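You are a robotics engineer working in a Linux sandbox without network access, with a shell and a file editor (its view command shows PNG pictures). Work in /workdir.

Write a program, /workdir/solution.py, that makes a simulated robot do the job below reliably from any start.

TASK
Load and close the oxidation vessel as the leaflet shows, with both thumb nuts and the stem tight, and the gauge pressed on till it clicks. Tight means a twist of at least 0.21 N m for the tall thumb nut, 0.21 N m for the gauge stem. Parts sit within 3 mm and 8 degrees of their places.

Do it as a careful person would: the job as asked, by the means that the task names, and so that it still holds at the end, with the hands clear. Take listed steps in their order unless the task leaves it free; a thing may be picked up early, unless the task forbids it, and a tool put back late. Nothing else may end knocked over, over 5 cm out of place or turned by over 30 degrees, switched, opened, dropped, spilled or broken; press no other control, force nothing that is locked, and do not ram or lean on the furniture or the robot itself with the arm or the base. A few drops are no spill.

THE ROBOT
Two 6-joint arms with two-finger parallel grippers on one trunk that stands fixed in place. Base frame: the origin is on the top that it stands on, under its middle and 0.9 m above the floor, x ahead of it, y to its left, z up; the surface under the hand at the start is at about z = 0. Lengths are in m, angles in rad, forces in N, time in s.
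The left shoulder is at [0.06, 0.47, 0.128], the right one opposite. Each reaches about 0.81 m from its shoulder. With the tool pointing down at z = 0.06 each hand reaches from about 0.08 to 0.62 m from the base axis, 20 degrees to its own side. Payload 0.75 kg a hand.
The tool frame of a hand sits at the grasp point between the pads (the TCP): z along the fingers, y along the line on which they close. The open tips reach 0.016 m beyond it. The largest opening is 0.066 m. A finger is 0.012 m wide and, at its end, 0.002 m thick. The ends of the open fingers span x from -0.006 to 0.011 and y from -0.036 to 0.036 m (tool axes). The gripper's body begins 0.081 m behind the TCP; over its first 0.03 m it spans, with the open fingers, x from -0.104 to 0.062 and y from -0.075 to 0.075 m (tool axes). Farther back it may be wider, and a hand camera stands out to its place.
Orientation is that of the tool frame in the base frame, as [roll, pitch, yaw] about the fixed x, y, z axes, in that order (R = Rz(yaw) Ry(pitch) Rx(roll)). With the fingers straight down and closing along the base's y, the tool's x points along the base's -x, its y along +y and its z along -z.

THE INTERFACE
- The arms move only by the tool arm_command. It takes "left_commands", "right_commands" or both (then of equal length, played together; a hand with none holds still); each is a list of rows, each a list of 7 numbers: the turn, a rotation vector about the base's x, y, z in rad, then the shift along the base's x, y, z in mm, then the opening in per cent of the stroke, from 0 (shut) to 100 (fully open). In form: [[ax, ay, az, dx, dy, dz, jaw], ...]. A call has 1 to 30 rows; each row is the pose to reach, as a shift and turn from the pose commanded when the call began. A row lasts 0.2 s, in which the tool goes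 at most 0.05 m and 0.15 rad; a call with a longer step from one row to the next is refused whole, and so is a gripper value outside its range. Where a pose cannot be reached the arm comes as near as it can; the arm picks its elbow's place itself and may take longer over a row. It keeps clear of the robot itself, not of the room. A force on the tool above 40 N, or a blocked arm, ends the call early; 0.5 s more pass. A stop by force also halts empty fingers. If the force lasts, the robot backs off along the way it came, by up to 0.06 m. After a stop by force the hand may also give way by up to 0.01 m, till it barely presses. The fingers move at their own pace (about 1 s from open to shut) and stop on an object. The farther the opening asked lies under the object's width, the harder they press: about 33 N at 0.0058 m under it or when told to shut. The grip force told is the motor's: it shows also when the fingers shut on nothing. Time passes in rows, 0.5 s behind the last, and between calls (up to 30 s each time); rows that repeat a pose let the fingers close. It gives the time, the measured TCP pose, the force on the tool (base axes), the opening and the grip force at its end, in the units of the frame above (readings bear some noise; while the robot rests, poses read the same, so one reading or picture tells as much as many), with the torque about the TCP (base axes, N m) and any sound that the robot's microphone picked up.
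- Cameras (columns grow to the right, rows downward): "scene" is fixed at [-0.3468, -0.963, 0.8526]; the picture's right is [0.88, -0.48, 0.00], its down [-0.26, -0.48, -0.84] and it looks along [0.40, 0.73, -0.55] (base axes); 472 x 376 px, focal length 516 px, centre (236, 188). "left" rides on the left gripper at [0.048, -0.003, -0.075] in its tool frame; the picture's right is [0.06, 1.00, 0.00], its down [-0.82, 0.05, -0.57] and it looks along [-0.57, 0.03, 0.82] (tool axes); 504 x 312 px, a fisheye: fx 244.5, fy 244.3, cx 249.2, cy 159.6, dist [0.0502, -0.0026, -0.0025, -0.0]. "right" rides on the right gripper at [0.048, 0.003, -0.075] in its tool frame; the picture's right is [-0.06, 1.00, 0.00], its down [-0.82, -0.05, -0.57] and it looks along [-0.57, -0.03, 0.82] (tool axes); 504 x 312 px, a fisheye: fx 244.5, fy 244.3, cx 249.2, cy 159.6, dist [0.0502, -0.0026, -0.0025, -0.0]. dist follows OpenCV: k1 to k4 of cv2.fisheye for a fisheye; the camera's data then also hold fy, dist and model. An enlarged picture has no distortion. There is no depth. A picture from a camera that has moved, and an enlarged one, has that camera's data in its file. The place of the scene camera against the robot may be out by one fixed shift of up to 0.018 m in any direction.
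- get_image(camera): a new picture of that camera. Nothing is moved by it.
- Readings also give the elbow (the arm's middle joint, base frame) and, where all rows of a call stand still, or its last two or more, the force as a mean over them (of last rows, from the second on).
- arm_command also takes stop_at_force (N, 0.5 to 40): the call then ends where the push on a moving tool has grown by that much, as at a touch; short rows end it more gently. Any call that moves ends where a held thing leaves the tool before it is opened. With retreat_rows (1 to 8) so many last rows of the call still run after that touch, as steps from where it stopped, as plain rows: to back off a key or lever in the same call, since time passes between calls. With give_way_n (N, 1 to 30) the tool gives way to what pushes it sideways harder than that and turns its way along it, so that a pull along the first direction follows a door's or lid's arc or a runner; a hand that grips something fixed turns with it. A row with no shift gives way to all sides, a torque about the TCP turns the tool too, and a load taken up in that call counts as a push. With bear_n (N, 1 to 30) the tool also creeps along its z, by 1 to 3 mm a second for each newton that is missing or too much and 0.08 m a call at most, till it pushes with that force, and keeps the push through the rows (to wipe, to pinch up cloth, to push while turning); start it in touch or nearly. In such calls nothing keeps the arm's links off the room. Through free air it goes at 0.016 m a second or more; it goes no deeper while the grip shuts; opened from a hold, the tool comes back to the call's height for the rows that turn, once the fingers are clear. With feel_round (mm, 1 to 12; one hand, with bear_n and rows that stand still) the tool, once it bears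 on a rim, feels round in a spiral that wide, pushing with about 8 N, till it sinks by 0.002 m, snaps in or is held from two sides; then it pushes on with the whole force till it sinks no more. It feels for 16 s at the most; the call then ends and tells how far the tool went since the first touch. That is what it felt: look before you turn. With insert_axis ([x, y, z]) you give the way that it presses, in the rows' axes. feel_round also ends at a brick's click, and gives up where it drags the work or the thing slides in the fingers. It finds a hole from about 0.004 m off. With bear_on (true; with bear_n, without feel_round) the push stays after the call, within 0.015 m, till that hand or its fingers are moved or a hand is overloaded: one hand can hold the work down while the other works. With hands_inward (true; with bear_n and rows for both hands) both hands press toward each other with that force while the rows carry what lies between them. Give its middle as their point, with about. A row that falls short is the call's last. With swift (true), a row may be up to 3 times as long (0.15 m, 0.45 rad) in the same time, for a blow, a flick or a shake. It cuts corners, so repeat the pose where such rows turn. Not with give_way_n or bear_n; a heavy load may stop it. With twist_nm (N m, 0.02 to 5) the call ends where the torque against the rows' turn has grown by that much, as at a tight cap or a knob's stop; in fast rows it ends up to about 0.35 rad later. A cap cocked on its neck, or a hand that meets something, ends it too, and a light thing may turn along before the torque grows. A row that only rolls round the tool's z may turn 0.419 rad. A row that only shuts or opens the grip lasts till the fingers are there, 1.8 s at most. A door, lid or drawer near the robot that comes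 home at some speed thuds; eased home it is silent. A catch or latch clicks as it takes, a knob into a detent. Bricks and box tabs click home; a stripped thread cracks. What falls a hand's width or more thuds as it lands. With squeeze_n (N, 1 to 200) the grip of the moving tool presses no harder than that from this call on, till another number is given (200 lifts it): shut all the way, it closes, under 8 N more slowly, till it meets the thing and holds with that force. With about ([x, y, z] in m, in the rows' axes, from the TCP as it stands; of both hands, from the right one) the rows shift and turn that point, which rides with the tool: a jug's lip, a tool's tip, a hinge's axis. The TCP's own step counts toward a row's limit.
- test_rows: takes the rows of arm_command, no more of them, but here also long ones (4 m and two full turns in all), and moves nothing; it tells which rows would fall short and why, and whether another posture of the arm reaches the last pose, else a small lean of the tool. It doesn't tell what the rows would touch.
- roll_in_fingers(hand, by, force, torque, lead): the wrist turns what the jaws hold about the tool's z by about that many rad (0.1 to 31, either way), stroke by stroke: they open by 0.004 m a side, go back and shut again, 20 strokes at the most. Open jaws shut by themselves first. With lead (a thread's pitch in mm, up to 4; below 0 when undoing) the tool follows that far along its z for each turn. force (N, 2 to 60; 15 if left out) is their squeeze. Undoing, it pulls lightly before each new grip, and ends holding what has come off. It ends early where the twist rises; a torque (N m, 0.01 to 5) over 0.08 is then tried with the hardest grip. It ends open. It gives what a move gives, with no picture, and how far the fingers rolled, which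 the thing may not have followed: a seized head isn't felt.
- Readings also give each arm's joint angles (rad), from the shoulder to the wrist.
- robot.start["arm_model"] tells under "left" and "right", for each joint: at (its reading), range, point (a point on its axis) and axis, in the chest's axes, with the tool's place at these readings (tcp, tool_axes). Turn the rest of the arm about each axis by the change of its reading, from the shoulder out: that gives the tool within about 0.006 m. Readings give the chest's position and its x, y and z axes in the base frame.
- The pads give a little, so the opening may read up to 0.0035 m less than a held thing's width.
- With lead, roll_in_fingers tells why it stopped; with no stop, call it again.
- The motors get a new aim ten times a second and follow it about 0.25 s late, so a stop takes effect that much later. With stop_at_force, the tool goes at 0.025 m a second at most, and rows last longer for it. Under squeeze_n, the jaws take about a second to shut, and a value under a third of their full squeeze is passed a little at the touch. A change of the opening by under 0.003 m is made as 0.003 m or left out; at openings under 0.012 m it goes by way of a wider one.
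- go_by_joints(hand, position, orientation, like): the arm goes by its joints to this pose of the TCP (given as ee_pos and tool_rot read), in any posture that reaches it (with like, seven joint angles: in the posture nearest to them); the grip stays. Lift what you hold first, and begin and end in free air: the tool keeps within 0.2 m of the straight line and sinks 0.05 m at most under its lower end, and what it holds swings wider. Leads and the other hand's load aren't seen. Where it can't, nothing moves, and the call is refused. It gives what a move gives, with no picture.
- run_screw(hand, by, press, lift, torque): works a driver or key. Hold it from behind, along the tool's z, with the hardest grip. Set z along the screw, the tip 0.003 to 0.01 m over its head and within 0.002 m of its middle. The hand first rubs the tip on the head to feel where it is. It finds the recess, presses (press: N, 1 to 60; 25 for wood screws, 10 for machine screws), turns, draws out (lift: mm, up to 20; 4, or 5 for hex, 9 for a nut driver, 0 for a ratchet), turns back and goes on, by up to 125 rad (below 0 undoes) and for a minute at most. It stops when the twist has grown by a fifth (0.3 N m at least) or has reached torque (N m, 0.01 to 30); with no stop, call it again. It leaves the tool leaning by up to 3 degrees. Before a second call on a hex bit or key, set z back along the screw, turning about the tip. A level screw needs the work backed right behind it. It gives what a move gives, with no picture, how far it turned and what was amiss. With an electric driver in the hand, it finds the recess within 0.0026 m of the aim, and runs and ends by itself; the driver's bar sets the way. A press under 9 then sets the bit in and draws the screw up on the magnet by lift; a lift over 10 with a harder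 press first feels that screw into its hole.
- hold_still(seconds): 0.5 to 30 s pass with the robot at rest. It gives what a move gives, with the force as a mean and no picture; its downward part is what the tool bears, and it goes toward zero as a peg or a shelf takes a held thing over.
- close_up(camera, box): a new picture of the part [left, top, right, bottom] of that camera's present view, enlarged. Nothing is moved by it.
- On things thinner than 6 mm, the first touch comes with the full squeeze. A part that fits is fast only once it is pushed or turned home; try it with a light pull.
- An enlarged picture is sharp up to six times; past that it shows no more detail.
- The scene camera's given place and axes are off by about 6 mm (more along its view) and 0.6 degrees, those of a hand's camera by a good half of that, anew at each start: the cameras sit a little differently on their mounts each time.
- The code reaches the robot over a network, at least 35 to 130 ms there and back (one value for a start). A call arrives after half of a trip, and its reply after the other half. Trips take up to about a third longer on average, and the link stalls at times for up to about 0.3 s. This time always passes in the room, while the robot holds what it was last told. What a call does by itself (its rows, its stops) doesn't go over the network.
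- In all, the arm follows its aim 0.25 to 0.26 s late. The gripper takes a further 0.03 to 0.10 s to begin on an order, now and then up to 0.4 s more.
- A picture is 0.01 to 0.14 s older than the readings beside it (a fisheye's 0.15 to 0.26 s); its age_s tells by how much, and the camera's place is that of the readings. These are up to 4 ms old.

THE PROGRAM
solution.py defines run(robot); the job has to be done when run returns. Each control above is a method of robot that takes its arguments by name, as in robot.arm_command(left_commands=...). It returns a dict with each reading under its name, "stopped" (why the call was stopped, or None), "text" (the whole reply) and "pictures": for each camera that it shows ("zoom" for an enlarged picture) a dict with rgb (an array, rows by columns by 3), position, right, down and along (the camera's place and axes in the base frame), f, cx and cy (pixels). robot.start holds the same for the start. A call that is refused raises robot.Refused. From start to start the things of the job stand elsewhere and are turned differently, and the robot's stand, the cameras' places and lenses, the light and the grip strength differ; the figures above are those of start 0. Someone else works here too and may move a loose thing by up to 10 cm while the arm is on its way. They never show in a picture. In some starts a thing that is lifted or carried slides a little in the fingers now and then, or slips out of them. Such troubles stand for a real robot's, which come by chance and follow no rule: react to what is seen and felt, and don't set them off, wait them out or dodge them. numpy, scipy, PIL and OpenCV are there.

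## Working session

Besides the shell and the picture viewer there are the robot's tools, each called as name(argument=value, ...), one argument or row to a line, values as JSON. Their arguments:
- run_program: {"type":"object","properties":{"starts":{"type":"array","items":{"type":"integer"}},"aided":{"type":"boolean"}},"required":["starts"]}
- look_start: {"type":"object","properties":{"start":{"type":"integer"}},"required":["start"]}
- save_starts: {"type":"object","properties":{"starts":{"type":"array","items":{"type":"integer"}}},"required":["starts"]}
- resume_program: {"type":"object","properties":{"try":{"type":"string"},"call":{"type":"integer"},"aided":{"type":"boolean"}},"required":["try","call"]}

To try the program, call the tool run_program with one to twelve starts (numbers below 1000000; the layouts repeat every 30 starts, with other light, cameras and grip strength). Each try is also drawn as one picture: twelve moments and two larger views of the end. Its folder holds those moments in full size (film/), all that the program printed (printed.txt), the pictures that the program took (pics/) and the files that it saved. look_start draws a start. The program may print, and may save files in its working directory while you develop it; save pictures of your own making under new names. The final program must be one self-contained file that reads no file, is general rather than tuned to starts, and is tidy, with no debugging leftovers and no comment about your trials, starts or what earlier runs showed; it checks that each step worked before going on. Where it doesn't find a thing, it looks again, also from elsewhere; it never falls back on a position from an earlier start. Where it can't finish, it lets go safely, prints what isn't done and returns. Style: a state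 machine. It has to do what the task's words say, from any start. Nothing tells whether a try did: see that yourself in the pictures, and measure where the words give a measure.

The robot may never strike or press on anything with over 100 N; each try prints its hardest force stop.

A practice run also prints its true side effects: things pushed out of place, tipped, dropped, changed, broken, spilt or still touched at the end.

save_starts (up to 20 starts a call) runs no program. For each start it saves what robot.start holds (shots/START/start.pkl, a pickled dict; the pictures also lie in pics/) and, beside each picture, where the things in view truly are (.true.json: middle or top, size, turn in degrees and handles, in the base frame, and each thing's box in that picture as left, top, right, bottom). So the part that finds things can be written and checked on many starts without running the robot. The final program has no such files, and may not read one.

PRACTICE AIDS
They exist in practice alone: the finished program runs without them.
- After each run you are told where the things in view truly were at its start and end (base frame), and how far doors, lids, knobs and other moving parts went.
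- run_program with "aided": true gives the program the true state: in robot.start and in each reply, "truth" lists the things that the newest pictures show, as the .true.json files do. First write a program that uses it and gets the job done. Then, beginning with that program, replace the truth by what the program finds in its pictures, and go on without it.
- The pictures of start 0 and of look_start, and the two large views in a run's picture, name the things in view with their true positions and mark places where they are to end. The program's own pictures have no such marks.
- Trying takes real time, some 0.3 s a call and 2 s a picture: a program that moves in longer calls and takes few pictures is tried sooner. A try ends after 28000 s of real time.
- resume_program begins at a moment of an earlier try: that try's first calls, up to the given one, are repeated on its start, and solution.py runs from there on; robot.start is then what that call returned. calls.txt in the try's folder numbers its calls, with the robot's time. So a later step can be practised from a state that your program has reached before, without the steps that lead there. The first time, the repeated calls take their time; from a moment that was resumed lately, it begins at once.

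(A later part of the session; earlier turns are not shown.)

```bash
cd /workdir && cat src/70_plan.py src/50_survey.py; cat exp/hooks.py; cat /tmp/sub.py; cat dev/build.py
```

```text
# ---------------------------------------------------------------- planning

Move = collections.namedtuple("Move", "score arm hold rest", defaults=(0.0, None, None, None))
TILTS = np.radians([0, -15, 15, -30, -45])


def best(moves):
    return max(moves, key=lambda move: move.score, default=Move())


def both_ways(*degrees):
    return sorted({sign * np.radians(angle) for angle in degrees for sign in (1, -1)})


def chain(*eases):
    return 0.7 * min(eases) + 0.3 * np.mean(eases) if min(eases) > 0 else 0.0


class Planner:
    """Plans the next move of one part: an arm, a hold and, unless it goes to its seat, a rest on the table."""

    def __init__(self, scene, part, busy):
        self.scene, self.part, self.kind, self.busy = scene, part, part.kind, busy
        self.eared = part.name == "head"
        self.standing = functools.cache(self.standing)

    def ease(self, arm, tool, opening, ignore, back):
        """How well a pose and the way into it suit the arm; at zero or below they do not."""
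        poses = [tool.moved(back * t) for t in (0, 0.3, 1)]
        if not all(arm.reaches(pose) for pose in poses):
            return -1.0
        gap = min(self.scene.clearance(arm, pose, min(opening, 0.066), None, ignore) for pose in poses)
        q = arm.joints(tool)
        free = 0.4 + min(np.min([q - LOWEST, HIGHEST - q]), 0.6)
        failed = sum(its is arm and np.linalg.norm(pose.p - tool.p) < 0.06 and np.linalg.norm(pose.R - tool.R) < 0.6
                     for its, pose in self.part.failures)
        return min(gap / 0.012, 1.0) * free * min(q[2] / 0.7, 1.0) * 0.5 ** failed if gap > 0 else gap

    def on_table(self, arm, pose, hold):
        tool, ignore = pose @ hold, [self.part] + self.scene.boards * self.part.on_rib(pose)
        return self.ease(arm, tool, hold.opening, ignore, -0.06 * tool.axis)

    def yaws(self, pose, grip, tilt):
        """The yaws of the holds that suit the part as it rests, each with its merit; the plainest comes first."""
        if 0.5 < pose.lean < 2.8:
            low, fingers = pose.R.T @ -UP, Hold(self.kind, grip, 0, tilt).axis
            level = np.arctan2(low[1], low[0]) - np.arctan2(fingers[1], fingers[0])
            return [(level + roll, 1 - 0.8 * abs(roll)) for roll in (0, 0.3, -0.3, 0.55, -0.55)]
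        if self.eared:
            middle, aside, steps = np.pi / 2, 0.45, (0, 1, -1, 2, -2, 3, -3)
        elif self.part.on_rib(pose):
            middle, aside, steps = self.part.rib_heading - pose.yaw, 0.22, (0, 1, -1)
        else:
            return [(k * np.pi / 12, 1) for k in range(24)]
        return [(middle + flip + k * aside, 1 - 0.1 * abs(k)) for k in steps for flip in (0, np.pi)]

    def spans(self, hold):
        """Whether the fingers stay clear of the part but for where they grip it."""
        fingers = hold.at(np.vstack(finger_points(hold.width + 2 * MM, np.arange(15.5, -30, -3))))
        return self.kind.wall or hold.grip in self.kind.ends or self.part.shape.distance(fingers).min() > -1.5 * MM

    def takes(self, pose, tilts, grips, count=None):
        """The ways to take the part from that pose; of a round part, the easiest for each arm, grip and tilt."""
        for arm, grip, tilt in itertools.product(self.scene.arms, grips, tilts):
            holds = [(merit, Hold(self.kind, grip, yaw, tilt)) for yaw, merit in self.yaws(pose, grip, tilt)[:count]]
            moves = [Move(merit * self.on_table(arm, pose, hold), arm, hold) for merit, hold in holds if self.spans(hold)]
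            yield from (move for move in (moves if self.eared else [best(moves)]) if move.score > 0)

    def placing(self, arm, hold, in_hand=None):
        """The best way to put the part in: its seat, turned about its axis."""
        part, kind, moves = self.part, self.kind, []
        ignore = [part, part.base]
        if part.name in ("liner", "coil", "cover", "spring", "ring"):
            ignore += [self.scene.vessel] + [other for other in self.scene.parts if other.seated]
        count = 2 if self.eared or part.name == "ring" and part.seated else 24
        for k in range(count):
            seat = (part.pose if part.seated else part.seat()).moved(0, UP * 2 * np.pi * k / count)
            tool = seat @ (in_hand.inverse() if in_hand else hold)
            ease = self.ease(arm, tool.up(kind.drop + 0.004), hold.width + 0.01, ignore,
                             (kind.entry - kind.seat - kind.drop + 0.002) * UP)
            if kind.thread:
                ease *= 1 - 0.15 * (arm.joints(tool)[5] + 2.3)
            moves.append(Move(ease, arm, hold, seat))
        return best(moves)

    def seating(self, pose):
        """The best way to take the part from that pose straight to its seat; the camera must see past it."""
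        found, grip = Move(), self.kind.grips[-1 if self.kind.flat and not self.part.on_rib(pose) else 0]
        for tilt in [0] if self.kind.thread else TILTS:
            if found.score < 0.5:
                found = best([found] + [
                    Move(chain(take, self.placing(arm, hold).score) * (1 - 0.45 * abs(tilt)) * self.liking(arm), arm, hold)
                    for take, arm, hold, _ in self.takes(pose, [tilt], [grip], 6 if self.eared else None)])
        return found

    def liking(self, arm):
        return 1.0 if arm is self.busy else 0.93

    def spots(self):
        """Free places on the table, the handiest first. Each failure widens the choice."""
        scene, part, spots = self.scene, self.part, []
        grid = np.array(list(itertools.product(np.arange(0.14, 0.5, 0.025), np.arange(-0.3, 0.34, 0.025), [0])))
        grid[:, 1] += scene.vessel.pose.p[1]
        gap = self.room_at(grid)
        able = [arm for arm in scene.arms if self.placing(arm, Hold(self.kind, self.kind.grips[0], np.pi / 2, 0)).score > 0]
        reach = np.min([np.linalg.norm((grid - arm.links.shoulder)[:, :2], axis=1) for arm in able or scene.arms], 0)
        handy = (6 * np.minimum(gap, 0.085) - 0.9 * np.linalg.norm(grid - part.middle, axis=1)
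                 - 8 * np.maximum(abs(reach - 0.39) - 0.12, 0))
        for k in np.argsort(-handy):
            if (len(spots) < 16 + 8 * len(part.failures) and gap[k] > 0.025 + min(part.shape.radius, 0.035)
                    and all(np.linalg.norm(grid[k] - spot) > 0.04 for spot in spots)):
                spots.append(grid[k])
        return spots

    def room_at(self, places):
        return np.min([self.scene.distance(places + height * UP, [self.part]) for height in (0.005, 0.04, 0.085)]
                      + [self.scene.beside_boards(places) + 0.01], 0)

    def stands(self):
        """Upright poses on the free spots from which the part can be seated, with their worth."""
        stands = []
        for rank, spot in enumerate(self.spots):
            poses = [upright(spot, k * np.pi / 6) for k in range(12)]
            worths = [self.room_at(pose.at(self.part.shape.skin()) * [1, 1, 0]).min() > 0.022 and self.seating(pose).score
                      for pose in poses[:6 if self.eared else 1]]
            stands += [(worth * (1 - 0.01 * rank), pose) for worth, pose in zip(itertools.cycle(worths), poses) if worth > 0]
        return stands

    def standing(self, arm, grip, yaw, tilt):
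        """The best way to stand the part on a free spot, as a pose of the tool."""
        hold, found = Hold(self.kind, grip, yaw, tilt), Move()
        for worth, pose in self.stands:
            if chain(worth, 1) > found.score + 0.03:
                found = best([found, Move(chain(worth, self.on_table(arm, pose, hold)), arm, hold, pose @ hold)])
        return found

    def righting(self, pose, count=None):
        """The best way to take the part from that pose and stand it on a free spot."""
        moves, tilts = [], both_ways(36, 44, 52, 60, 70) if pose.lean > 1 else both_ways(0, 20, 40)
        for take, arm, hold, _ in self.takes(pose, tilts, self.kind.grips, count):
            put = self.standing(arm, hold.grip, hold.heading * self.eared, hold.tilt)
            if put.score > 0:
                score = chain(take, put.score) * self.liking(arm) * (1 - 0.3 * abs(abs(hold.tilt) - pose.lean / 2))
                moves.append(Move(score, arm, hold, put.rest @ hold.inverse()))
        return best(moves)

    def relaying(self, pose):
        """The best way to lay the part down where and how it can be stood up next."""
        rests, found = [rest.moved(spot) for spot in self.spots for rest in self.kind.lying], Move()
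        worth = functools.cache(lambda rest: self.righting(rest, 1).score)
        takes = [*self.takes(pose, both_ways(45, 60, 75, 90, 105, 120, 128, 135), self.kind.grips),
                 *self.takes(pose, both_ways(90), self.kind.ends)]
        for take, arm, hold, _ in sorted(takes, key=lambda move: -move.score):
            level = Hold(self.kind, hold.grip, self.yaws(self.kind.lying[0], hold.grip, hold.tilt)[0][0], hold.tilt)
            merit = self.liking(arm) * (0.6 - 0.1 * abs(abs(hold.tilt) - pose.lean) - 0.1 * (hold.grip in self.kind.ends))
            for rest in rests:
                enough = (found.score + 0.03) / merit
                put = self.on_table(arm, rest, level) if chain(take, 1, 1) > enough else 0
                if chain(take, put, 1) > enough:
                    found = best([found, Move(merit * chain(take, put, worth(rest)), arm, hold, rest @ level @ hold.inverse())])
        return found

    def finishing(self):
        """The best way to get the fingers to the part on its seat, to tighten or to press it."""
        kind, moves = self.kind, []
        grip = kind.touch or kind.grips[0]
        for arm, tilt in itertools.product(self.scene.arms, TILTS if self.part.name == "gauge" else [0]):
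            score, _, _, seat = self.placing(arm, Hold(kind, grip, 0, tilt))
            if score > 0:
                moves.append(Move(score * self.liking(arm) * (1 - 1.1 * abs(tilt)), arm,
                                  Hold(kind, grip, seat.yaw - self.part.pose.yaw, tilt, firm=True)))
        return best(moves)

    def next_move(self):
        if self.part.seated:
            return self.finishing()
        pose = self.part.pose.up(max(self.scene.floor(self.part.middle[None])[0] - self.part.skin[:, 2].min(), 0))
        move = self.seating(pose)
        if move.score <= 0.3 * (self.part.rests == 0 and not self.kind.flat):
            other = self.righting(pose)
            if other.score < 0.4 and pose.lean > 0.5:
                other = best([other, self.relaying(pose)])
            move = other if 0.6 * other.score > move.score else move
        return move
# ------------------------------------------------------------------ survey

WIDE = (130, 0, 370, 240)


def calibrate(sightings, arms, vessel):
    """Sets the arms' errors so that all sightings agree on one upright vessel; gives its pose."""
    top = [0, 0, 0.07]
    doubt = np.tile([0.03, 0.02, 0.02, 0.05, 0.05, 0.05, 0.006, 0.006, 0.006], len(arms))

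    def misses(x):
        place, errors = upright([x[0], x[1], 0], x[2]), dict(zip(arms, x[3:].reshape(-1, 9)))
        out = [x[3:] / doubt]
        for arm, q, seen, blur in sightings:
            pose = arm.camera(q, errors[arm]) @ seen
            out += [(pose.at(top) - place.at(top)) / (blur * MM), turn_vector(pose.R @ place.R.T) / (blur * 0.008)]
        return np.concatenate(out)

    x = least_squares(misses, np.r_[vessel.p[:2], vessel.yaw, np.ravel([arm.errors for arm in arms])],
                      loss="soft_l1", x_scale=0.01).x
    for arm, errors in zip(arms, x[3:].reshape(-1, 9)):
        arm.errors = errors
    return upright([x[0], x[1], 0], x[2])
import pickle,base64,time,os,io,traceback
np.set_printoptions(precision=2,suppress=True,linewidth=200)
DEV=dict(n=0,calls=0,log=open('log.txt','w'),robot=None,clock=0,job=None)
def log(*a): print('[%d %.0f]'%(DEV['calls'],DEV['clock']),*[round(x,4) if isinstance(x,float) else x for x in a],file=DEV['log'],flush=True)
class Spy:
    def __init__(s,robot): s.robot=robot; s.start=robot.start; s.Refused=robot.Refused; s.truth={}; s.latest={}; s.keys=set(robot.start); s.note(robot.start)
    def note(s,r):
        seen={}
        for t in r.get('truth',[]): seen.setdefault(t['name'],[]).append(t)
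        s.truth.update(seen); s.latest=seen; DEV['clock']=r.get('clock',DEV['clock'])
    def __getattr__(s,name):
        def call(**k):
            try: r=getattr(s.robot,name)(**k)
            except s.Refused as e: DEV['calls']+=1; log('REFUSED',name,e); raise
            DEV['calls']+=1; s.note(r)
            if r.get('stopped'): log('STOP',name,r['stopped'])
            for key,val in r.items():
                if key not in s.keys and 'mean force' not in key and 'joints allow' not in key and 'of its own' not in key and 'stops so far' not in key and key not in('fingers rolled','strokes','stopped','text','truth'): log('NOTE',name,key,val)
            return r
        return call
NAMES={'liner':'glass liner','coil':'copper coil','cover':'white liner cover','spring':'hold-down spring','ring':'black seal ring','head':'steel vessel head','washer':'steel washer','nut':'tall thumb nut','gasket':'copper gasket','stem':'gauge stem','gauge':'pressure gauge'}
def tz(name): return [(t['centre'],t['tilt'],t['foot_top_z'][0],t['yaw']) for t in DEV['robot'].latest.get(NAMES[name],[])]
def shape_name(shape): return next((k for k,v in globals().items() if v is shape),'mix')
_fit=fit
def fit(view,shape,guesses,stiffness,others=(),tries=4):
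    f=_fit(view,shape,guesses,stiffness,others,tries)
    if tries>2:
        DEV['n']+=1; nm='f%03d_%s'%(DEV['n'],shape_name(shape)); os.makedirs('fits',exist_ok=True)
        g=min(guesses,key=lambda g:np.linalg.norm(turn_vector(f.pose.R@g.R.T)))
        log(' ',nm,'q %.2f n %d'%(f.quality,f.count),'p',np.round(f.pose.p*1000,1),'d',np.round((f.pose.at(shape.middle)-g.at(shape.middle))*1000,1),'lean %.1f'%np.degrees(f.pose.lean))
        P=lambda p:(p.p,p.R)
        pickle.dump(dict(png=cv2.imencode('.jpg',view.rgb,[1,95])[1],f=view.f,centre=view.centre,free=np.packbits(view.free),camera=P(view.camera),shape=shape_name(shape),bodies=shape.bodies,guesses=[P(g) for g in guesses],stiffness=stiffness,others=[(o.bodies,P(p)) for o,p in others],pose=P(f.pose),quality=f.quality,truth=DEV['robot'].latest,state=DEV['job'].state.__name__),open('fits/%s.pkl'%nm,'wb'))
    return f
def shared(): return {**{k:v for k,v in globals().items() if isinstance(v,Shape) or isinstance(v,type) and v.__module__==Pose.__module__},**{'K'+k:v for k,v in KINDS.items()},'robot':DEV['robot'],'refused':DEV['robot'].Refused}
def dumps(job):
    ids={id(v):k for k,v in shared().items()}
    class P(pickle.Pickler):
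        def persistent_id(s,o):
            if id(o) in ids: return ids[id(o)]
            if isinstance(o,dict) and 'rgb' in o: return ('pic',{k:v for k,v in o.items() if k!='rgb'},cv2.imencode('.jpg',o['rgb'],[1,93])[1])
    for a in job.arms: a.reply={k:v for k,v in a.reply.items() if k not in('pictures','truth')}
    b=io.BytesIO(); P(b).dump((DEV['calls'],job)); return b.getvalue()
def loads(blob):
    S=shared()
    class U(pickle.Unpickler):
        def persistent_load(s,k): return S[k] if isinstance(k,str) else {**k[1],'rgb':cv2.imdecode(k[2],1)}
    return U(io.BytesIO(blob)).load()
_follow=Arm.follow
def follow(self,poses,*a,**k):
    q0=self.q; ok=_follow(self,poses,*a,**k); g=poses[-1]; e=turn_vector(self.pose.R@g.R.T)
    if np.linalg.norm(e)>.05: log('      big miss',self.side,((self.pose.p-g.p)*1000).round(1),np.degrees(e).round(1),'q0',q0.round(2),'q',self.q.round(2),'dq',((self.q-self.joints(g))*1000).round())
    return ok
Arm.follow=follow
def watch(name):
    state=getattr(Job,name)
    @functools.wraps(state)
    def watched(self):
        os.makedirs('cp',exist_ok=True); p=self.part; tag='%04d_%s_%s'%(DEV['calls'],name,p.name if p else '')
        if name not in('choose','release'): open('cp/%s.pkl'%tag,'wb').write(dumps(self))
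        if name!='choose': log('STATE',name,p and p.name,self.arm and self.arm.side)
        if DEV.get('until') and DEV['until'](self,name): return None
        try: nxt=state(self)
        except Trouble as e: log('TROUBLE',name,e,p and tz(p.name)); raise
        if name=='plan': m=self.move; log('PLAN %.2f'%m.score,m.arm.side,m.hold.grip,'tilt %.0f'%np.degrees(m.hold.tilt),m.arm.joints(p.pose@m.hold),m.rest and (m.rest.p*1000,np.degrees(m.rest.lean).round()))
        if name in('check','reach','find','examine','insert'): log('TRUTH',name,p.name,tz(p.name))
        return nxt
    setattr(Job,name,watched)
for _n in 'survey calibrate take_stock choose find examine plan reach lift set_down carry align insert screw tighten press release check revisit recover give_up clear_hands report'.split(): watch(_n)
def run(robot):
    r=DEV['robot']=Spy(robot)
    if robot.start['clock']>.01 and 'STATES' in globals(): DEV['calls'],job=loads(base64.b64decode(STATES[-1]))
    else: job=Job(r)
    DEV['job']=job
    if 'prepare' in globals(): prepare(job)
    try: job.run()
    except Exception: log('CRASH',traceback.format_exc()); print(traceback.format_exc()[-600:])
    if 'afterwards' in globals(): afterwards(job)
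def sub(f,a,b,n=1):
    f='/workdir/src/'+f if '/' not in f else f
    s=open(f).read(); assert a in s,(f,a); open(f,'w').write(s.replace(a,b,n))
import sys,glob,base64,re
# usage: build.py [--final] [extra files...]  -> solution.py = src/*.py + extras
parts=[open(f).read().strip('\n') for f in sorted(glob.glob('/workdir/src/*.py'))]
if '--final' in sys.argv: parts=[re.sub(r'(?m)^ *log\(.*\n','',p+'\n').strip('\n') for p in parts]
for f in sys.argv[1:]:
    if f!='--final': parts.append('STATES=[%r]'%base64.b64encode(open(f,'rb').read()) if f.endswith('.pkl') else open(f).read().strip('\n'))
open('/workdir/solution.py','w').write('\n\n\n'.join(parts)+'\n')
compile(open('/workdir/solution.py').read(),'solution.py','exec')
```

```bash
cd /workdir && ls runs | tail -20; W=220 dev/lg 045_start138 190 330 "approach|way |grasp" | cut -c1-230
```

```text
044_start129
044_start130
044_start131
044_start132
044_start133
044_start134
044_start135
044_start136
045_start127
045_start128
045_start132
045_start134
045_start137
045_start138
045_start139
045_start140
045_start141
045_start142
045_start144
045_start145
[190 358] candidates [(0.46), (0.24), (0.24)]
[190 358] located head 0.46 [0.37 -0.13 0.02] 0.0
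[190 358] TRUTH find head [([0.362, -0.126, 0.025], 0, 0.0, -41.0)]
[190 358] STATE examine head left
[194 371] f130_HEAD q 0.66 n 377 p [362.6 -127.4 1.3] d [-4.5 -0.8 2.9] lean 0.0
[194 371] f131_HEAD q 0.66 n 377 p [362.6 -127.4 1.3] d [-0. 0. 0.1] lean 0.1
[194 371] TRUTH examine head [([0.362, -0.126, 0.025], 0, 0.0, -41.0)]
[194 371] STATE plan head right
[195 376] PLAN 0.33 left (56, 26, 10) tilt -45 [-0.96 0.4 0.66 -0.71 0.92 1.24] None
[195 376] STATE reach head left
[198 383] f132_HEAD q 0.52 n 538 p [366.9 -124.8 -0.4] d [4.2 2.4 -1.8] lean 0.3
[198 383] f133_HEAD q 0.56 n 396 p [367.2 -123.5 0.3] d [4.4 3.7 0.3] lean 0.5
[198 383] f134_HEAD q 0.53 n 534 p [366.6 -126.6 -1.2] d [-0.3 -1.6 -0.7] lean 0.2
[200 387] f135_HEAD q 0.58 n 660 p [366.5 -126.1 -0.9] d [-0.1 0.4 0.3] lean 0.2
[200 387] f136_HEAD q 0.58 n 660 p [366.5 -126.1 -0.9] d [-0.1 0.4 0.3] lean 0.2
[202 389] f137_HEAD q 0.59 n 688 p [366.8 -126. -0.4] d [0.3 0.2 0.5] lean 0.3
[202 389] f138_HEAD q 0.58 n 692 p [366.8 -126.1 -0.5] d [0.3 0.1 0.5] lean 0.4
[202 389] TRUTH reach head [([0.362, -0.126, 0.025], 0, 0.0, -41.0)]
[202 389] STATE lift head left
[203 391] closed 0.0554 32.6
[205 393] f139_HEAD q 0.59 n 634 p [363.2 -121.6 17.2] d [-0.3 -0.6 0.1] lean 1.5
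[205 393] f140_HEAD q 0.59 n 632 p [363.2 -121.6 17.2] d [-0.3 -0.6 0.1] lean 1.5
[205 393] f141_HEAD q 0.59 n 633 p [363.2 -121.6 17.2] d [-0. -0. 0.] lean 1.5
[205 393] held 0.0554 [3.94 -0.12 4.74] [-0.06 -0.76 0.55]
[205 393] STATE carry head left
[206 395] STOP arm_command stopped in row 5 (left hand): the arm was blocked; the commanded pose is now the measured one
[206 395] NOTE arm_command stopped in row 5 (left hand) the arm was blocked; the commanded pose is now the measured one
[206 395] big miss left [73.3 -238.5 -86.1] [-1.7 1.4 -130.9] q0 [-0.96 0.41 0.6 -0.65 1. 1.16] q [-0.95 0.44 0.59 -0.65 1.04 1.12] dq [395. -640. -818. -1470. -441. 3080.]
[206 395] TROUBLE carry the left arm was stopped: stopped in row 5 (left hand): the arm was blocked; the commanded pose is now the measured one [([0.36, -0.12, 0.07], 2, 0.042, -41.0)]
[206 395] STATE recover head left
[207 397] STATE carry head left
[209 406] STATE align head left
[210 406] f142_HEAD q 0.54 n 629 p [293. 117.2 138.2] d [-0.2 -0.1 -0.2] lean 1.6
[210 406] f143_HEAD q 0.54 n 627 p [293. 117.2 138.2] d [-0.2 -0.1 -0.2] lean 1.7
[210 406] f144_HEAD q 0.54 n 629 p [293. 117.2 138.2] d [0. -0. 0.] lean 1.7
[210 406] f145_mix q 0.45 n 234 p [290.3 118.6 -0.2] d [-1.8 -0.4 -0.2] lean 0.5
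[210 406] miss [-2.42 0.46 -23.35] [-1.66 0.07 -1.83]
[214 416] f146_HEAD q 0.53 n 630 p [291.1 117.4 114.7] d [-0. 0. 0.] lean 0.2
[214 416] f147_HEAD q 0.53 n 630 p [291.1 117.4 114.7] d [-0. 0. 0.] lean 0.2
[214 416] f148_HEAD q 0.53 n 630 p [291.1 117.4 114.7] d [-0. -0. 0.] lean 0.2
[214 416] f149_mix q 0.40 n 436 p [290.9 121. -1.8] d [0.3 1.7 -1.6] lean 1.1
[214 416] miss [-0.49 1.46 -1.52] [-0.11 0.18 0.59]
[216 420] f150_HEAD q 0.53 n 630 p [290.9 118.5 113.1] d [-0. -0. 0.] lean 0.1
[216 420] f151_HEAD q 0.53 n 630 p [290.9 118.5 113.1] d [-0.1 -0. 0. ] lean 0.1
[216 420] f152_HEAD q 0.53 n 630 p [290.9 118.5 113.1] d [-0. -0. 0.] lean 0.1
[216 420] f153_mix q 0.42 n 426 p [291.4 121.6 -1.9] d [0.4 0.2 -0.2] lean 1.4
[216 420] miss [-0.02 0.29 -0.08] [-0.08 0.01 0.72]
[216 420] STATE insert head left
[218 423] f154_HEAD q 0.55 n 631 p [291.7 118.8 99.7] d [-0.1 -0.1 0.1] lean 0.6
[218 423] f155_HEAD q 0.55 n 632 p [291.7 118.8 99.7] d [-0.1 -0.1 0.1] lean 0.6
[218 423] f156_HEAD q 0.55 n 631 p [291.7 118.8 99.7] d [0. -0. -0.] lean 0.6
[218 423] f157_mix q 0.29 n 318 p [291.8 121.9 -2.1] d [0.5 0.5 -0.2] lean 1.3
[218 423] lowered [0.18 -1.16 9.76] wanted 9.0 0.5831 [1.9, 0.1, -2.2]
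[220 426] f158_HEAD q 0.54 n 613 p [291.8 118.7 91.2] d [0.1 0.1 -0. ] lean 0.3
[220 426] f159_HEAD q 0.53 n 611 p [291.8 118.7 91.2] d [0.1 0.1 -0. ] lean 0.4
[220 426] f160_HEAD q 0.54 n 613 p [291.8 118.7 91.2] d [-0. 0. 0.] lean 0.3
[220 426] f161_mix q 0.37 n 242 p [292.3 120.2 -0.9] d [0.3 -1.3 1.2] lean 0.9
[220 426] lowered [0.02 -0.15 0.18] wanted 0.0 0.3316 [-0.9, 2.6, 5.1]
[220 426] TRUTH insert head [([0.289, 0.119, 0.117], 1, 0.092, 90.0)]
[220 426] STATE release head left
[223 431] STATE check head left
[224 431] f162_mix q 0.52 n 297 p [292.6 119.6 -1.2] d [0.1 -0.1 -0.3] lean 0.6
[224 431] f163_HEAD q 0.62 n 627 p [292.1 118.4 90.8] d [0.4 -0.5 0.1] lean 0.2
[224 431] f164_HEAD q 0.62 n 627 p [292.1 118.4 90.8] d [0.4 -0.5 0. ] lean 0.2
[224 431] inspect head 0.6183 True [-0.61 -0.26 0.05] 0.4025
[224 431] TRUTH check head [([0.29, 0.119, 0.117], 0, 0.092, 90.0)]
[224 431] STATE plan washer left
[224 431] PLAN 0.44 left (20, 1, 3.5) tilt 0 [-0.82 1.62 2.37 0.06 0.83 -0.65] None
[224 431] STATE reach washer left
[227 439] f165_WASHER q 0.71 n 179 p [198.8 327. 15.6] d [-0.1 1.1 -0.9] lean 0.1
[229 442] f166_WASHER q 0.66 n 360 p [197.9 327.3 16.7] d [-1. 0.3 1.1] lean 0.1
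[231 443] f167_WASHER q 0.66 n 401 p [198.1 327.7 15.3] d [0.2 0.4 -1.4] lean 0.3
[233 444] f168_WASHER q 0.68 n 402 p [198.7 327.3 15.8] d [0.6 -0.4 0.5] lean 0.2
[233 444] TRUTH reach washer [([0.207, 0.377, 0.017], 0, 0.016, -101.0), ([0.198, 0.328, 0.017], 0, 0.016, -101.0)]
[233 444] STATE lift washer left
[234 446] closed 0.0191 18.1
[236 447] f169_WASHER q 0.61 n 346 p [196.4 328.1 59.5] d [-0.6 -0. 0.5] lean 1.6
[236 447] f170_WASHER q 0.62 n 347 p [196.2 328.1 59.9] d [-0.9 -0. 0.9] lean 2.3
[236 447] held 0.0191 [3.18 -0.15 9.93] [-0.16 1.9 -0.25]
[236 447] STATE carry washer left
[237 452] STATE align washer left
[238 452] f171_WASHER q 0.57 n 127 p [296.6 178.7 121.4] d [0.1 -0.1 -0.2] lean 0.3
[238 452] f172_WASHER q 0.58 n 124 p [296.6 178.7 121.2] d [0.1 -0.2 -0.4] lean 0.4
[238 452] f173_mix q 0.47 n 632 p [292.4 120. -0.3] d [-0.6 0.9 -0.3] lean 0.7
[238 452] miss [-5.43 2.34 -6.19] [-0.01 -0.34 -0. ]
[240 456] f174_WASHER q 0.54 n 123 p [291.2 181.8 115.8] d [-0. 0. 0.1] lean 0.2
[240 456] f175_WASHER q 0.54 n 123 p [291.2 182. 116.3] d [-0.1 0.3 0.5] lean 0.4
[240 456] f176_mix q 0.48 n 579 p [292.5 120.1 -0.1] d [0. 0.1 0.2] lean 0.7
[240 456] miss [-0.06 -0.56 -0.52] [0.11 0.17 0. ]
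[240 456] STATE insert washer left
[242 457] f177_WASHER q 0.65 n 93 p [291.5 181.7 105.3] d [-0. -0. -0.1] lean 0.3
[242 457] f178_mix q 0.51 n 569 p [292.6 120.2 -0.4] d [0.1 0.1 -0.3] lean 0.7
[242 457] lowered [0.18 0.31 5.28] wanted 5.3076 0.2805 [1.0, 0.1, 1.4]
[242 457] TRUTH insert washer [([0.207, 0.377, 0.017], 0, 0.016, -101.0), ([0.29, 0.181, 0.106], 3, 0.105, -175.0)]
[242 457] STATE release washer left
[245 461] STATE check washer left
[246 461] f179_mix q 0.46 n 1020 p [292.4 119.9 0.5] d [0.1 -0.3 0.9] lean 0.7
[246 461] f180_WASHER q 0.49 n 146 p [291.2 181.2 101.2] d [-0.1 0.3 0.1] lean 0.5
[246 461] f181_WASHER q 0.56 n 152 p [291.1 181.8 103.7] d [-0.3 0.9 2.6] lean 3.6
[246 461] inspect washer 0.4874 True [0.26 0.06 0.13] 0.1581
[246 461] TRUTH check washer [([0.207, 0.377, 0.017], 0, 0.016, -101.0), ([0.29, 0.182, 0.101], 0, 0.1, -175.0)]
[246 461] STATE plan washer left
[246 461] PLAN 0.43 left (20, 1, 3.5) tilt 0 [-0.59 1.71 2.45 0.06 0.84 -0.38] None
[246 461] STATE reach washer left
[249 468] f182_WASHER q 0.70 n 180 p [207.4 376.1 15.9] d [-0.3 1. -0.6] lean 0.1
[252 474] f183_WASHER q 0.67 n 359 p [206.8 376.1 16.7] d [-0.6 0.1 0.9] lean 0.1
[254 475] f184_WASHER q 0.64 n 396 p [207. 376.4 15. ] d [0.2 0.3 -1.7] lean 0.1
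[256 476] f185_WASHER q 0.64 n 402 p [207.6 376.1 15.2] d [0.7 -0.3 0.2] lean 0.1
[256 476] TRUTH reach washer [([0.207, 0.377, 0.017], 0, 0.016, -101.0), ([0.29, 0.182, 0.101], 0, 0.1, -175.0)]
[256 476] STATE lift washer left
[257 478] closed 0.0191 17.9
[259 479] f186_WASHER q 0.51 n 349 p [206.9 376.2 56.3] d [-0.9 0.1 0.7] lean 0.4
[259 479] f187_WASHER q 0.58 n 348 p [206.5 376.2 57.1] d [-1.3 0.1 1.5] lean 1.9
[259 479] held 0.0191 [3.77 -0.12 10.11] [-0.14 0.39 -0.71]
[259 479] STATE carry washer left
[260 486] STATE align washer left
[261 486] f188_WASHER q 0.67 n 128 p [293.7 55.2 122.5] d [0. -0.3 -0.3] lean 0.1
[261 486] f189_mix q 0.62 n 291 p [291.7 119.3 -2.1] d [-0.6 0.5 -2.1] lean 0.2
[261 486] miss [-1.67 1.63 -9.79] [-0.11 -0.05 0. ]
[264 492] f190_WASHER q 0.67 n 116 p [292. 57.6 111.7] d [0.1 0.1 0.1] lean 0.2
[264 492] f191_mix q 0.65 n 184 p [291.5 119.5 -1.3] d [-0.2 0.2 0.7] lean 0.2
[264 492] miss [-0.27 -0.55 1.72] [0.12 -0.1 -0. ]
[268 500] f192_WASHER q 0.75 n 120 p [291.9 56.8 115. ] d [-0. -0. 0.] lean 0.1
[268 500] f193_mix q 0.64 n 203 p [291.8 119.1 -0.8] d [0.3 -0.3 0.5] lean 0.1
[268 500] miss [0.24 0.08 -0.99] [0.08 0.06 0. ]
[268 500] STATE insert washer left
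[270 502] f194_WASHER q 0.24 n 108 p [292.6 55.2 107.3] d [-0.1 -0.9 0.2] lean 0.2
[270 502] f195_WASHER q 0.75 n 94 p [292.7 56.6 107.4] d [0.1 0.9 0.4] lean 22.1
[270 502] f196_mix q 0.71 n 165 p [292.2 119.2 -0.5] d [0.3 0.1 0.4] lean 0.1
[270 502] lowered [0.29 -0.41 8.04] wanted 5.1202 22.1459 [1.4, -0.1, 6.5]
[270 502] TROUBLE insert the washer does not go in [([0.29, 0.057, 0.109], 22, 0.104, 171.0), ([0.29, 0.182, 0.101], 0, 0.1, -175.0)]
[270 502] STATE recover washer left
[271 504] STATE carry washer left
[272 507] STATE align washer left
[273 507] f197_WASHER q 0.72 n 119 p [293.6 54.6 122.5] d [-0. -0.4 -0.2] lean 0.5
[273 507] f198_mix q 0.67 n 303 p [292.2 119.5 -0.7] d [-0.4 0.7 -0.7] lean 0.3
[273 507] miss [-1.47 2.44 -8.4 ] [-0.47 0.23 -0. ]
[277 515] f199_WASHER q 0.74 n 115 p [292.6 56.8 113.3] d [0. -0.1 -0. ] lean 0.2
[277 515] f200_mix q 0.67 n 251 p [292.3 119.6 -0.9] d [-0.2 0.1 -0.1] lean 0.4
[277 515] miss [-0.76 0.35 0.6 ] [-0.15 -0.14 -0. ]
[282 527] f201_WASHER q 0.69 n 122 p [292.5 58.4 115.2] d [-0. 0. -0.] lean 0.3
[282 527] f202_mix q 0.68 n 267 p [292.6 119.7 -0.9] d [0.3 0.1 -0.1] lean 0.5
[282 527] miss [-0.45 -1.17 -1.36] [0.07 0.29 -0. ]
[287 538] f203_WASHER q 0.67 n 119 p [291.8 58.5 112.3] d [0. -0. -0.] lean 0.2
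[287 538] f204_mix q 0.62 n 228 p [292.6 119.5 -1. ] d [-0. -0.3 -0. ] lean 0.6
[287 538] miss [0.16 -1.66 1.4 ] [-0.05 -0.24 0. ]
[292 550] f205_WASHER q 0.69 n 115 p [292.2 56.7 113.8] d [-0. -0.1 -0. ] lean 0.2
[292 550] f206_mix q 0.65 n 253 p [292.8 119.5 -0.8] d [0.1 0.1 0.2] lean 0.6
[292 550] miss [-0.19 0.32 0.18] [0.24 -0.07 0. ]
[292 550] STATE insert washer left
[294 551] f207_WASHER q 0.24 n 112 p [292.9 55.1 108. ] d [0.3 -0.5 0.7] lean 0.3
[294 551] f208_WASHER q 0.69 n 99 p [292.7 55.6 107.1] d [0.1 0. -0.2] lean 14.0
[294 551] f209_mix q 0.54 n 184 p [292.8 119.5 -0.8] d [-0.1 0.1 -0. ] lean 0.6
[294 551] lowered [0.63 -1.55 8.19] wanted 3.5 13.9853 [-1.1, 2.3, 5.5]
[294 551] TROUBLE insert the washer does not go in [([0.29, 0.056, 0.109], 15, 0.106, -173.0), ([0.29, 0.182, 0.101], 0, 0.1, -175.0)]
[294 551] STATE recover washer left
[295 553] STATE carry washer left
[297 562] STATE align washer left
[298 562] f210_WASHER q 0.71 n 122 p [294.4 53.3 127.2] d [-0. 0.3 -0.2] lean 2.7
[298 562] f211_mix q 0.53 n 880 p [293.5 119. -0.9] d [0.7 0.1 -0.9] lean 0.5
[298 562] miss [-1.33 3.1 -13.42] [2.5 -0.89 0. ]
[300 565] f212_WASHER q 0.74 n 110 p [293.5 56.7 111.3] d [0.1 0. -0. ] lean 0.4
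[300 565] f213_mix q 0.57 n 682 p [293.4 118.8 -0.9] d [-0.1 -0.1 0.1] lean 0.4
[300 565] miss [-0.52 -0.31 2.53] [0.11 -0.37 -0. ]
[302 568] f214_WASHER q 0.76 n 111 p [293.1 56.1 114.3] d [-0.1 -0.1 0. ] lean 0.5
[302 568] f215_mix q 0.56 n 731 p [293.5 118.8 -0.9] d [0. -0. -0.] lean 0.4
[302 568] miss [-0.06 0.25 -0.41] [0.41 0.2 0. ]
[302 568] STATE insert washer left
[304 570] f216_WASHER q 0.68 n 110 p [293.6 55.3 108.3] d [-0.1 -0.3 0.2] lean 2.7
[304 570] f217_mix q 0.57 n 654 p [293.8 118.7 -0.9] d [0.3 0. 0. ] lean 0.4
[304 570] lowered [0.23 -1.13 9.33] wanted 3.5 2.7079 [-0.9, -0.8, 5.8]
[304 570] TROUBLE insert the washer does not go in [([0.29, 0.055, 0.111], 3, 0.109, -22.0), ([0.29, 0.182, 0.101], 0, 0.1, -175.0)]
[304 570] STATE recover washer left
[305 572] STATE set_down washer left
[305 572] TROUBLE set_down there is no room for the left hand [([0.288, 0.057, 0.134], 5, 0.132, -22.0), ([0.29, 0.182, 0.101], 0, 0.1, -175.0)]
[305 572] STATE recover washer left
[306 573] STATE set_down washer left
[306 573] TROUBLE set_down there is no room for the left hand [([0.289, 0.058, 0.162], 3, 0.161, -22.0), ([0.29, 0.182, 0.101], 0, 0.1, -175.0)]
[306 573] STATE recover washer left
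[307 574] STATE set_down washer left
[307 574] TROUBLE set_down there is no room for the left hand [([0.288, 0.057, 0.193], 4, 0.191, -22.0), ([0.29, 0.182, 0.101], 0, 0.1, -175.0)]
[307 574] STATE recover washer left
[308 575] STATE set_down washer left
[308 575] TROUBLE set_down there is no room for the left hand [([0.291, 0.055, 0.221], 9, 0.218, -22.0), ([0.29, 0.182, 0.101], 0, 0.1, -175.0)]
[308 575] STATE recover washer left
[309 576] STATE set_down washer left
[309 576] TROUBLE set_down there is no room for the left hand [([0.292, 0.054, 0.254], 15, 0.25, -21.0), ([0.29, 0.182, 0.101], 0, 0.1, -175.0)]
[309 576] STATE recover washer left
[310 577] STATE set_down washer left
[310 577] TROUBLE set_down there is no room for the left hand [([0.291, 0.054, 0.284], 23, 0.277, -19.0), ([0.29, 0.182, 0.101], 0, 0.1, -175.0)]
[310 577] STATE recover washer left
[311 578] STATE set_down washer left
[311 578] TROUBLE set_down there is no room for the left hand [([0.291, 0.054, 0.312], 29, 0.304, -17.0), ([0.29, 0.182, 0.101], 0, 0.1, -175.0)]
[311 578] STATE recover washer left
[312 580] STATE set_down washer left
[312 580] TROUBLE set_down there is no room for the left hand [([0.291, 0.054, 0.343], 36, 0.334, -15.0), ([0.29, 0.182, 0.101], 0, 0.1, -175.0)]
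[312 580] STATE recover washer left
[313 581] STATE set_down washer left
[313 581] TROUBLE set_down there is no room for the left hand [([0.293, 0.052, 0.374], 45, 0.364, -10.0), ([0.29, 0.182, 0.101], 0, 0.1, -175.0)]
[313 581] STATE recover washer left
[314 582] STATE set_down washer left
[314 582] TROUBLE set_down there is no room for the left hand [([0.294, 0.051, 0.404], 52, 0.393, -6.0), ([0.29, 0.182, 0.101], 0, 0.1, -175.0)]
[314 582] STATE recover washer left
[314 582] STATE give_up washer left
[316 597] STOP arm_command stopped in row 21 (left hand): the force on the tool changed by as much as was asked; the commanded pose now lies on the row's line, as far along as the tool got
[316 597] NOTE arm_command stopped in row 21 (left hand) the force on the tool changed by as much as was asked; the commanded pose now lies on the row's line, as far along as the tool got
[316 597] big miss left [10.2 -2.9 83.4] [-45.3 -0.5 43.3] q0 [-1.36 1. 0.39 0.77 1.8 -2.46] q [-1.38 1.02 1.59 1.11 0.98 1.8 ] dq [-16. 132. -50. 13. 145. -983.]
[319 600] STATE clear_hands washer left
[322 609] STATE report washer left
```

```bash
cd /workdir && cat src/20_vision.py | sed -n 1,240p
```

```text
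# ------------------------------------------------------------------ vision

BORDER = 56


class View:
    """An undistorted picture, the camera's pose, and where the fingers hide it."""

    def __init__(self, picture, camera, fingers=()):
        self.rgb, self.camera, self.f = picture["rgb"], camera, picture["f"]
        self.centre = np.array([picture["cx"], picture["cy"]]) - 0.5
        rgb = cv2.GaussianBlur(self.rgb.astype(np.float32), (0, 0), 0.8)
        tone = np.sqrt(rgb * 255 + 400)
        warmth = 200 * (rgb[..., 0] - rgb[..., 2]) / (rgb[..., 0] + rgb[..., 2] + 40)
        self.layers = np.dstack([tone, warmth])
        self.free = np.zeros(rgb.shape[:2], np.uint8)
        self.free[7:-7, 7:-7] = 1
        self.slopes = {}
        for corners in fingers:
            self.hide(corners)

    def hide(self, corners):
        """Leaves out of account what the solid with these corners covers."""
        hull = cv2.convexHull(np.round(self.pixel(corners)).astype(np.int32))
        cv2.fillConvexPoly(self.free, hull, 0)
        cv2.polylines(self.free, [hull], True, 0, 7)
        self.slopes = {}

    def paint(self):
        """Brightness and warmth of each pixel, against the table's."""
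        some = self.rgb[self.free > 0][::20].astype(np.float32)
        ranked = some[np.argsort(some.sum(1))]
        rgb = self.rgb / (np.median(ranked[int(0.45 * len(some)):int(0.85 * len(some))], 0) + 1)
        return np.dstack([rgb.mean(2), (rgb[..., 0] - rgb[..., 2]) / (rgb[..., 0] + rgb[..., 2] + 0.2)])

    def pixel(self, points):
        v = self.camera.local(points)
        return self.centre + self.f * v[..., :2] / np.maximum(v[..., 2:], 0.005)

    def ray(self, pixels):
        a = (np.asarray(pixels, float) - self.centre) / self.f
        return unit(np.concatenate([a, np.ones(a.shape[:-1] + (1,))], -1) @ self.camera.R.T)

    def on_level(self, pixels, height):
        ray = self.ray(pixels)
        return self.camera.p + ray * (height - self.camera.p[2]) / ray[..., 2:]

    def sees(self, pixels):
        i = np.clip(np.round(pixels), 0, np.array(self.free.shape[::-1]) - 1).astype(int)
        return self.free[i[..., 1], i[..., 0]] > 0

    def sample(self, pixels):
        grid = np.asarray(pixels, np.float32)
        return cv2.remap(self.layers, grid[..., 0], grid[..., 1], cv2.INTER_LINEAR,
                         borderMode=cv2.BORDER_REPLICATE)

    def edge_maps(self, shrink):
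        if shrink not in self.slopes:
            small = cv2.resize(self.layers, None, fx=1 / shrink, fy=1 / shrink, interpolation=cv2.INTER_AREA)
            free = cv2.resize(self.free, small.shape[1::-1], interpolation=cv2.INTER_NEAREST)
            maps = cv2.GaussianBlur(edge_maps(small) * free[..., None], (0, 0), 1.0)
            self.slopes[shrink] = cv2.copyMakeBorder(maps, *[BORDER] * 4, cv2.BORDER_CONSTANT)
        return self.slopes[shrink]


def edge_maps(layers):
    """Six maps: edge direction (as a double angle), rise of warmth, rise of brightness."""
    gx, gy = (cv2.Sobel(layers, cv2.CV_32F, *order) / 8 for order in ((1, 0), (0, 1)))
    xx, xy, yy = ((a[..., :3] * b[..., :3]).mean(2) for a, b in ((gx, gx), (gx, gy), (gy, gy)))
    plain = 1 / (xx + yy + 3.0 ** 2)
    warm = 1 / np.sqrt(gx[..., 3] ** 2 + gy[..., 3] ** 2 + 8.0 ** 2)
    lx, ly = gx[..., :3].mean(2), gy[..., :3].mean(2)
    light = 1 / np.sqrt(lx ** 2 + ly ** 2 + 10.0 ** 2)
    return np.dstack([(xx - yy) * plain, 2 * xy * plain, gx[..., 3] * warm, gy[..., 3] * warm,
                      lx * light, ly * light])


class Outline:
    """The edges that a shape should show in a view, with the colour step across each."""

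    def __init__(self, view, shape, pose, others=(), spacing=4.0, margin=0):
        eye = view.camera.p
        grain = np.linalg.norm(pose.at(shape.middle) - eye) / view.f
        local, along = shape.edges(pose.local(eye), spacing * grain)
        points = pose.at(local)
        pixels = view.pixel(points)
        along = unit(view.pixel(pose.at(local + 1e-4 * along)) - pixels)
        normal = np.c_[along[:, 1], -along[:, 0]]
        keep = (abs(pixels - 252) < 252 + margin).all(1) if margin else view.sees(pixels)
        local, points, pixels, normal = local[keep], points[keep], pixels[keep], normal[keep]
        rays = view.ray(np.vstack([pixels + 0.8 * normal, pixels - 0.8 * normal]))
        depth, colour = shape.cast(pose.local(eye), rays @ pose.R)
        for other, place in others:
            nearer, its = other.cast(place.local(eye), rays @ place.R)
            depth, colour = np.minimum(depth, nearer), np.where(nearer < depth, its, colour)
        depth, colour = depth.reshape(2, -1), colour.reshape(2, -1)
        keep = depth.max(0) > np.linalg.norm(points - eye, axis=1) - 0.4 * MM - 1.5 * grain
        self.local, self.pixels, self.normal = local[keep], pixels[keep], normal[keep]
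        self.warm = np.sign(WARMTH[colour[0]] - WARMTH[colour[1]])[keep]
        self.light = (DARKNESS[colour[1]] - DARKNESS[colour[0]])[keep] * (self.warm == 0)
        self.weight = np.where((self.warm != 0) | (self.light != 0), 2.0, 1.0)

    def weights(self):
        """What each point wants to see in the six edge maps."""
        nx, ny = self.normal.T
        return np.c_[nx * nx - ny * ny, 2 * nx * ny, 2 * self.warm[:, None] * self.normal,
                     1.5 * self.light[:, None] * self.normal].astype(np.float32)

    def best_shift(self, view, reach):
        """The shift in the picture, of up to reach pixels, that lays most points on edges."""
        shrink = 2 if reach < 70 else 3
        w = int(reach / shrink) + 1
        maps = view.edge_maps(shrink)
        skip = 1 + len(self.pixels) // 160
        total = np.zeros((2 * w + 1, 2 * w + 1), np.float32)
        corners = np.floor((self.pixels[::skip] + 0.5) / shrink).astype(int) + BORDER - w
        for (x, y), wants in zip(corners, self.weights()[::skip]):
            total += maps[y:y + 2 * w + 1, x:x + 2 * w + 1] @ wants
        y, x = np.unravel_index(total.argmax(), total.shape)
        return (np.array([x, y]) - w) * shrink, total.max() / self.weight[::skip].sum()


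def nearest_edges(view, pixels, normal, warm, light, reach):
    """For each point, how far along its normal the likeliest edge lies, and how clear it is."""
    steps = np.arange(-reach - 1, reach + 1.01, 0.5)
    line = pixels[:, None] + normal[:, None] * steps[:, None]
    aside = 1.3 * np.c_[-normal[:, 1], normal[:, 0]][:, None]
    values = sum(view.sample(line + k * aside) for k in (-1, 0, 1)) / 3
    rise, steps = values[:, 2:] - values[:, :-2], steps[1:-1]
    plain = np.linalg.norm(rise[..., :3], axis=2) / np.sqrt(3)
    signed = np.maximum(0.7 * warm[:, None] * rise[..., 3] + 0.6 * light[:, None] * rise[..., :3].mean(2), 0)
    strength = np.where(((warm != 0) | (light != 0))[:, None], signed + 0.1 * plain, plain)
    peak = np.zeros_like(strength)
    inner = strength[:, 1:-1]
    peak[:, 1:-1] = inner * ((inner >= strength[:, :-2]) & (inner > strength[:, 2:]))
    best = (peak / (peak + 8) * np.exp(-0.5 * (steps / (0.6 * reach)) ** 2)).argmax(1).clip(1, len(steps) - 2)
    rows = np.arange(len(pixels))
    a, b, c = (strength[rows, best + k] for k in (-1, 0, 1))
    offset = steps[best] + 0.5 * np.clip(0.5 * (a - c) / (a - 2 * b + c - 1e-9), -1, 1)
    return offset, np.clip((peak[rows, best] - 1.2) / 4, 0, 1)


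class Fit:
    """A shape's pose in a view. quality is the share of its edges that were found."""

    def __init__(self, pose, quality=0.0, count=0, cost=0.0):
        self.pose, self.quality, self.count, self.cost = pose, quality, count, cost


def refine(view, shape, pose, guess, stiffness, others, reaches):
    """Moves a pose onto the nearest edges; stiffness ties it to the guess."""
    pivot = guess.at(shape.middle)
    for reach in reaches:
        seen = Outline(view, shape, pose, others)
        if len(seen.pixels) < 12:
            return Fit(guess)
        offset, clear = nearest_edges(view, seen.pixels, seen.normal, seen.warm, seen.light, reach)
        target = seen.pixels + seen.normal * offset[:, None]
        for _ in range(3):
            points, middle = pose.at(seen.local), pose.at(shape.middle)
            v = view.camera.local(points)
            miss = ((view.pixel(points) - target) * seen.normal).sum(1)
            pull = np.c_[seen.normal, -(seen.normal * v[:, :2]).sum(1) / v[:, 2]] * (view.f / v[:, 2:])
            pull = pull @ view.camera.R.T
            J = np.c_[pull, np.cross(points - middle, pull)]
            w = 0.15 * clear * seen.weight / (1 + (miss / max(0.5, reach / 4)) ** 2)
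            off = np.r_[middle - pivot, turn_vector(pose.R @ guess.R.T)]
            step = -np.linalg.solve(J.T @ (J * w[:, None]) + stiffness, J.T @ (w * miss) + stiffness @ off)
            pose = pose.moved(step[:3], step[3:], middle)
    found = clear * np.exp(-0.5 * (miss / (0.6 + view.f / 3000)) ** 2)
    return Fit(pose, found @ seen.weight / seen.weight.sum(), len(found), off @ stiffness @ off)


def spread(shift, spin, axes=np.eye(3)):
    """Stiffness of a guess that is good to so many metres and radians along the given axes."""
    out = np.zeros((6, 6))
    out[:3, :3] = axes @ np.diag(np.broadcast_to(shift, 3) ** -2.0) @ axes.T
    out[3:, 3:] = axes @ np.diag(np.broadcast_to(spin, 3) ** -2.0) @ axes.T
    return out


def slide(view, shape, pose, stiffness, others):
    """Slides a pose across the view to where its outline lies best on edges; gives a score and that pose."""
    middle, eye = pose.at(shape.middle), view.camera.p
    seen = Outline(view, shape, pose, others, 6.0)
    if len(seen.pixels) < 10:
        return 0.0, pose
    across = np.eye(3) - np.outer(unit(middle - eye), unit(middle - eye))
    doubt = np.sqrt(np.linalg.eigvalsh(across @ np.linalg.inv(stiffness)[:3, :3] @ across)[-1])
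    shift, score = seen.best_shift(view, np.clip(2.5 * doubt * view.f / np.linalg.norm(middle - eye), 4, 150))
    ray = view.ray(view.pixel(middle) + shift)
    length = (ray @ stiffness[:3, :3] @ (middle - eye)) / (ray @ stiffness[:3, :3] @ ray)
    return score, pose.moved(eye + ray * length - middle)


def fit(view, shape, guesses, stiffness, others=(), tries=4):
    """The pose near one of the guesses at which the shape best matches the view."""
    if len(guesses) > 7:
        guesses = sorted(guesses, key=lambda guess: -slide(view, shape, guess, stiffness, others)[0])[:5]
    starts = []
    for guess in guesses:
        sight = guess.at(shape.middle) - view.camera.p
        distance, way = np.linalg.norm(sight), unit(sight)
        deep = 1 / np.sqrt(way @ stiffness[:3, :3] @ way)
        notch = 2.5 * distance ** 2 / (view.f * shape.size)
        notches = min(4, int(2.2 * deep / notch))
        starts += [(*slide(view, shape, guess.moved(way * k * max(notch, 0.5 * deep)), stiffness, others), guess)
                   for k in range(-notches, notches + 1)]
    starts.sort(key=lambda start: -start[0])
    fits = [refine(view, shape, pose, guess, stiffness, others, (6, 4, 3, 2, 2)) for _, pose, guess in starts[:tries]]
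    return max(fits, key=lambda found: found.quality - 0.002 * found.cost)


def fit_anyhow(view, shape, guess, stiffness, wilder, looser, others):
    """Fits a shape where it is expected, unless one of the wilder guesses suits the view clearly better."""
    found = fit(view, shape, [guess], stiffness, others)
    other = fit(view, shape, wilder, looser, others, tries=8) if found.quality < 0.64 else found
    better = other.quality > 1.25 * found.quality and other.quality * other.count > found.quality * found.count
    return other if better else found


def likeness(view, shape, pose, others=()):
    """How well the picture's colours suit the shape's, from 0 to 1."""
    outline = view.pixel(pose.at(shape.skin()))
    pixels = np.stack(np.meshgrid(*np.linspace(outline.min(0), outline.max(0), 36).T), -1).reshape(-1, 2)
    pixels = pixels[view.sees(pixels)]
    rays, eye = view.ray(pixels), view.camera.p
    depth, colour = shape.cast(pose.local(eye), rays @ pose.R)
    for other, place in others:
        depth[other.cast(place.local(eye), rays @ place.R)[0] < depth] = np.inf
    seen, colour = view.paint[tuple(pixels[depth < np.inf].round().astype(int).T[::-1])], colour[depth < np.inf]
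    suits = 1.0
    for one in np.flatnonzero(np.bincount(colour) > max(6, 0.06 * len(colour))):
        middle = np.median(seen[colour == one], 0)
        off = (middle - np.clip(middle, *LOOKS[one])) / [0.1, 0.04]
        suits /= 1 + off @ off
    return suits
```

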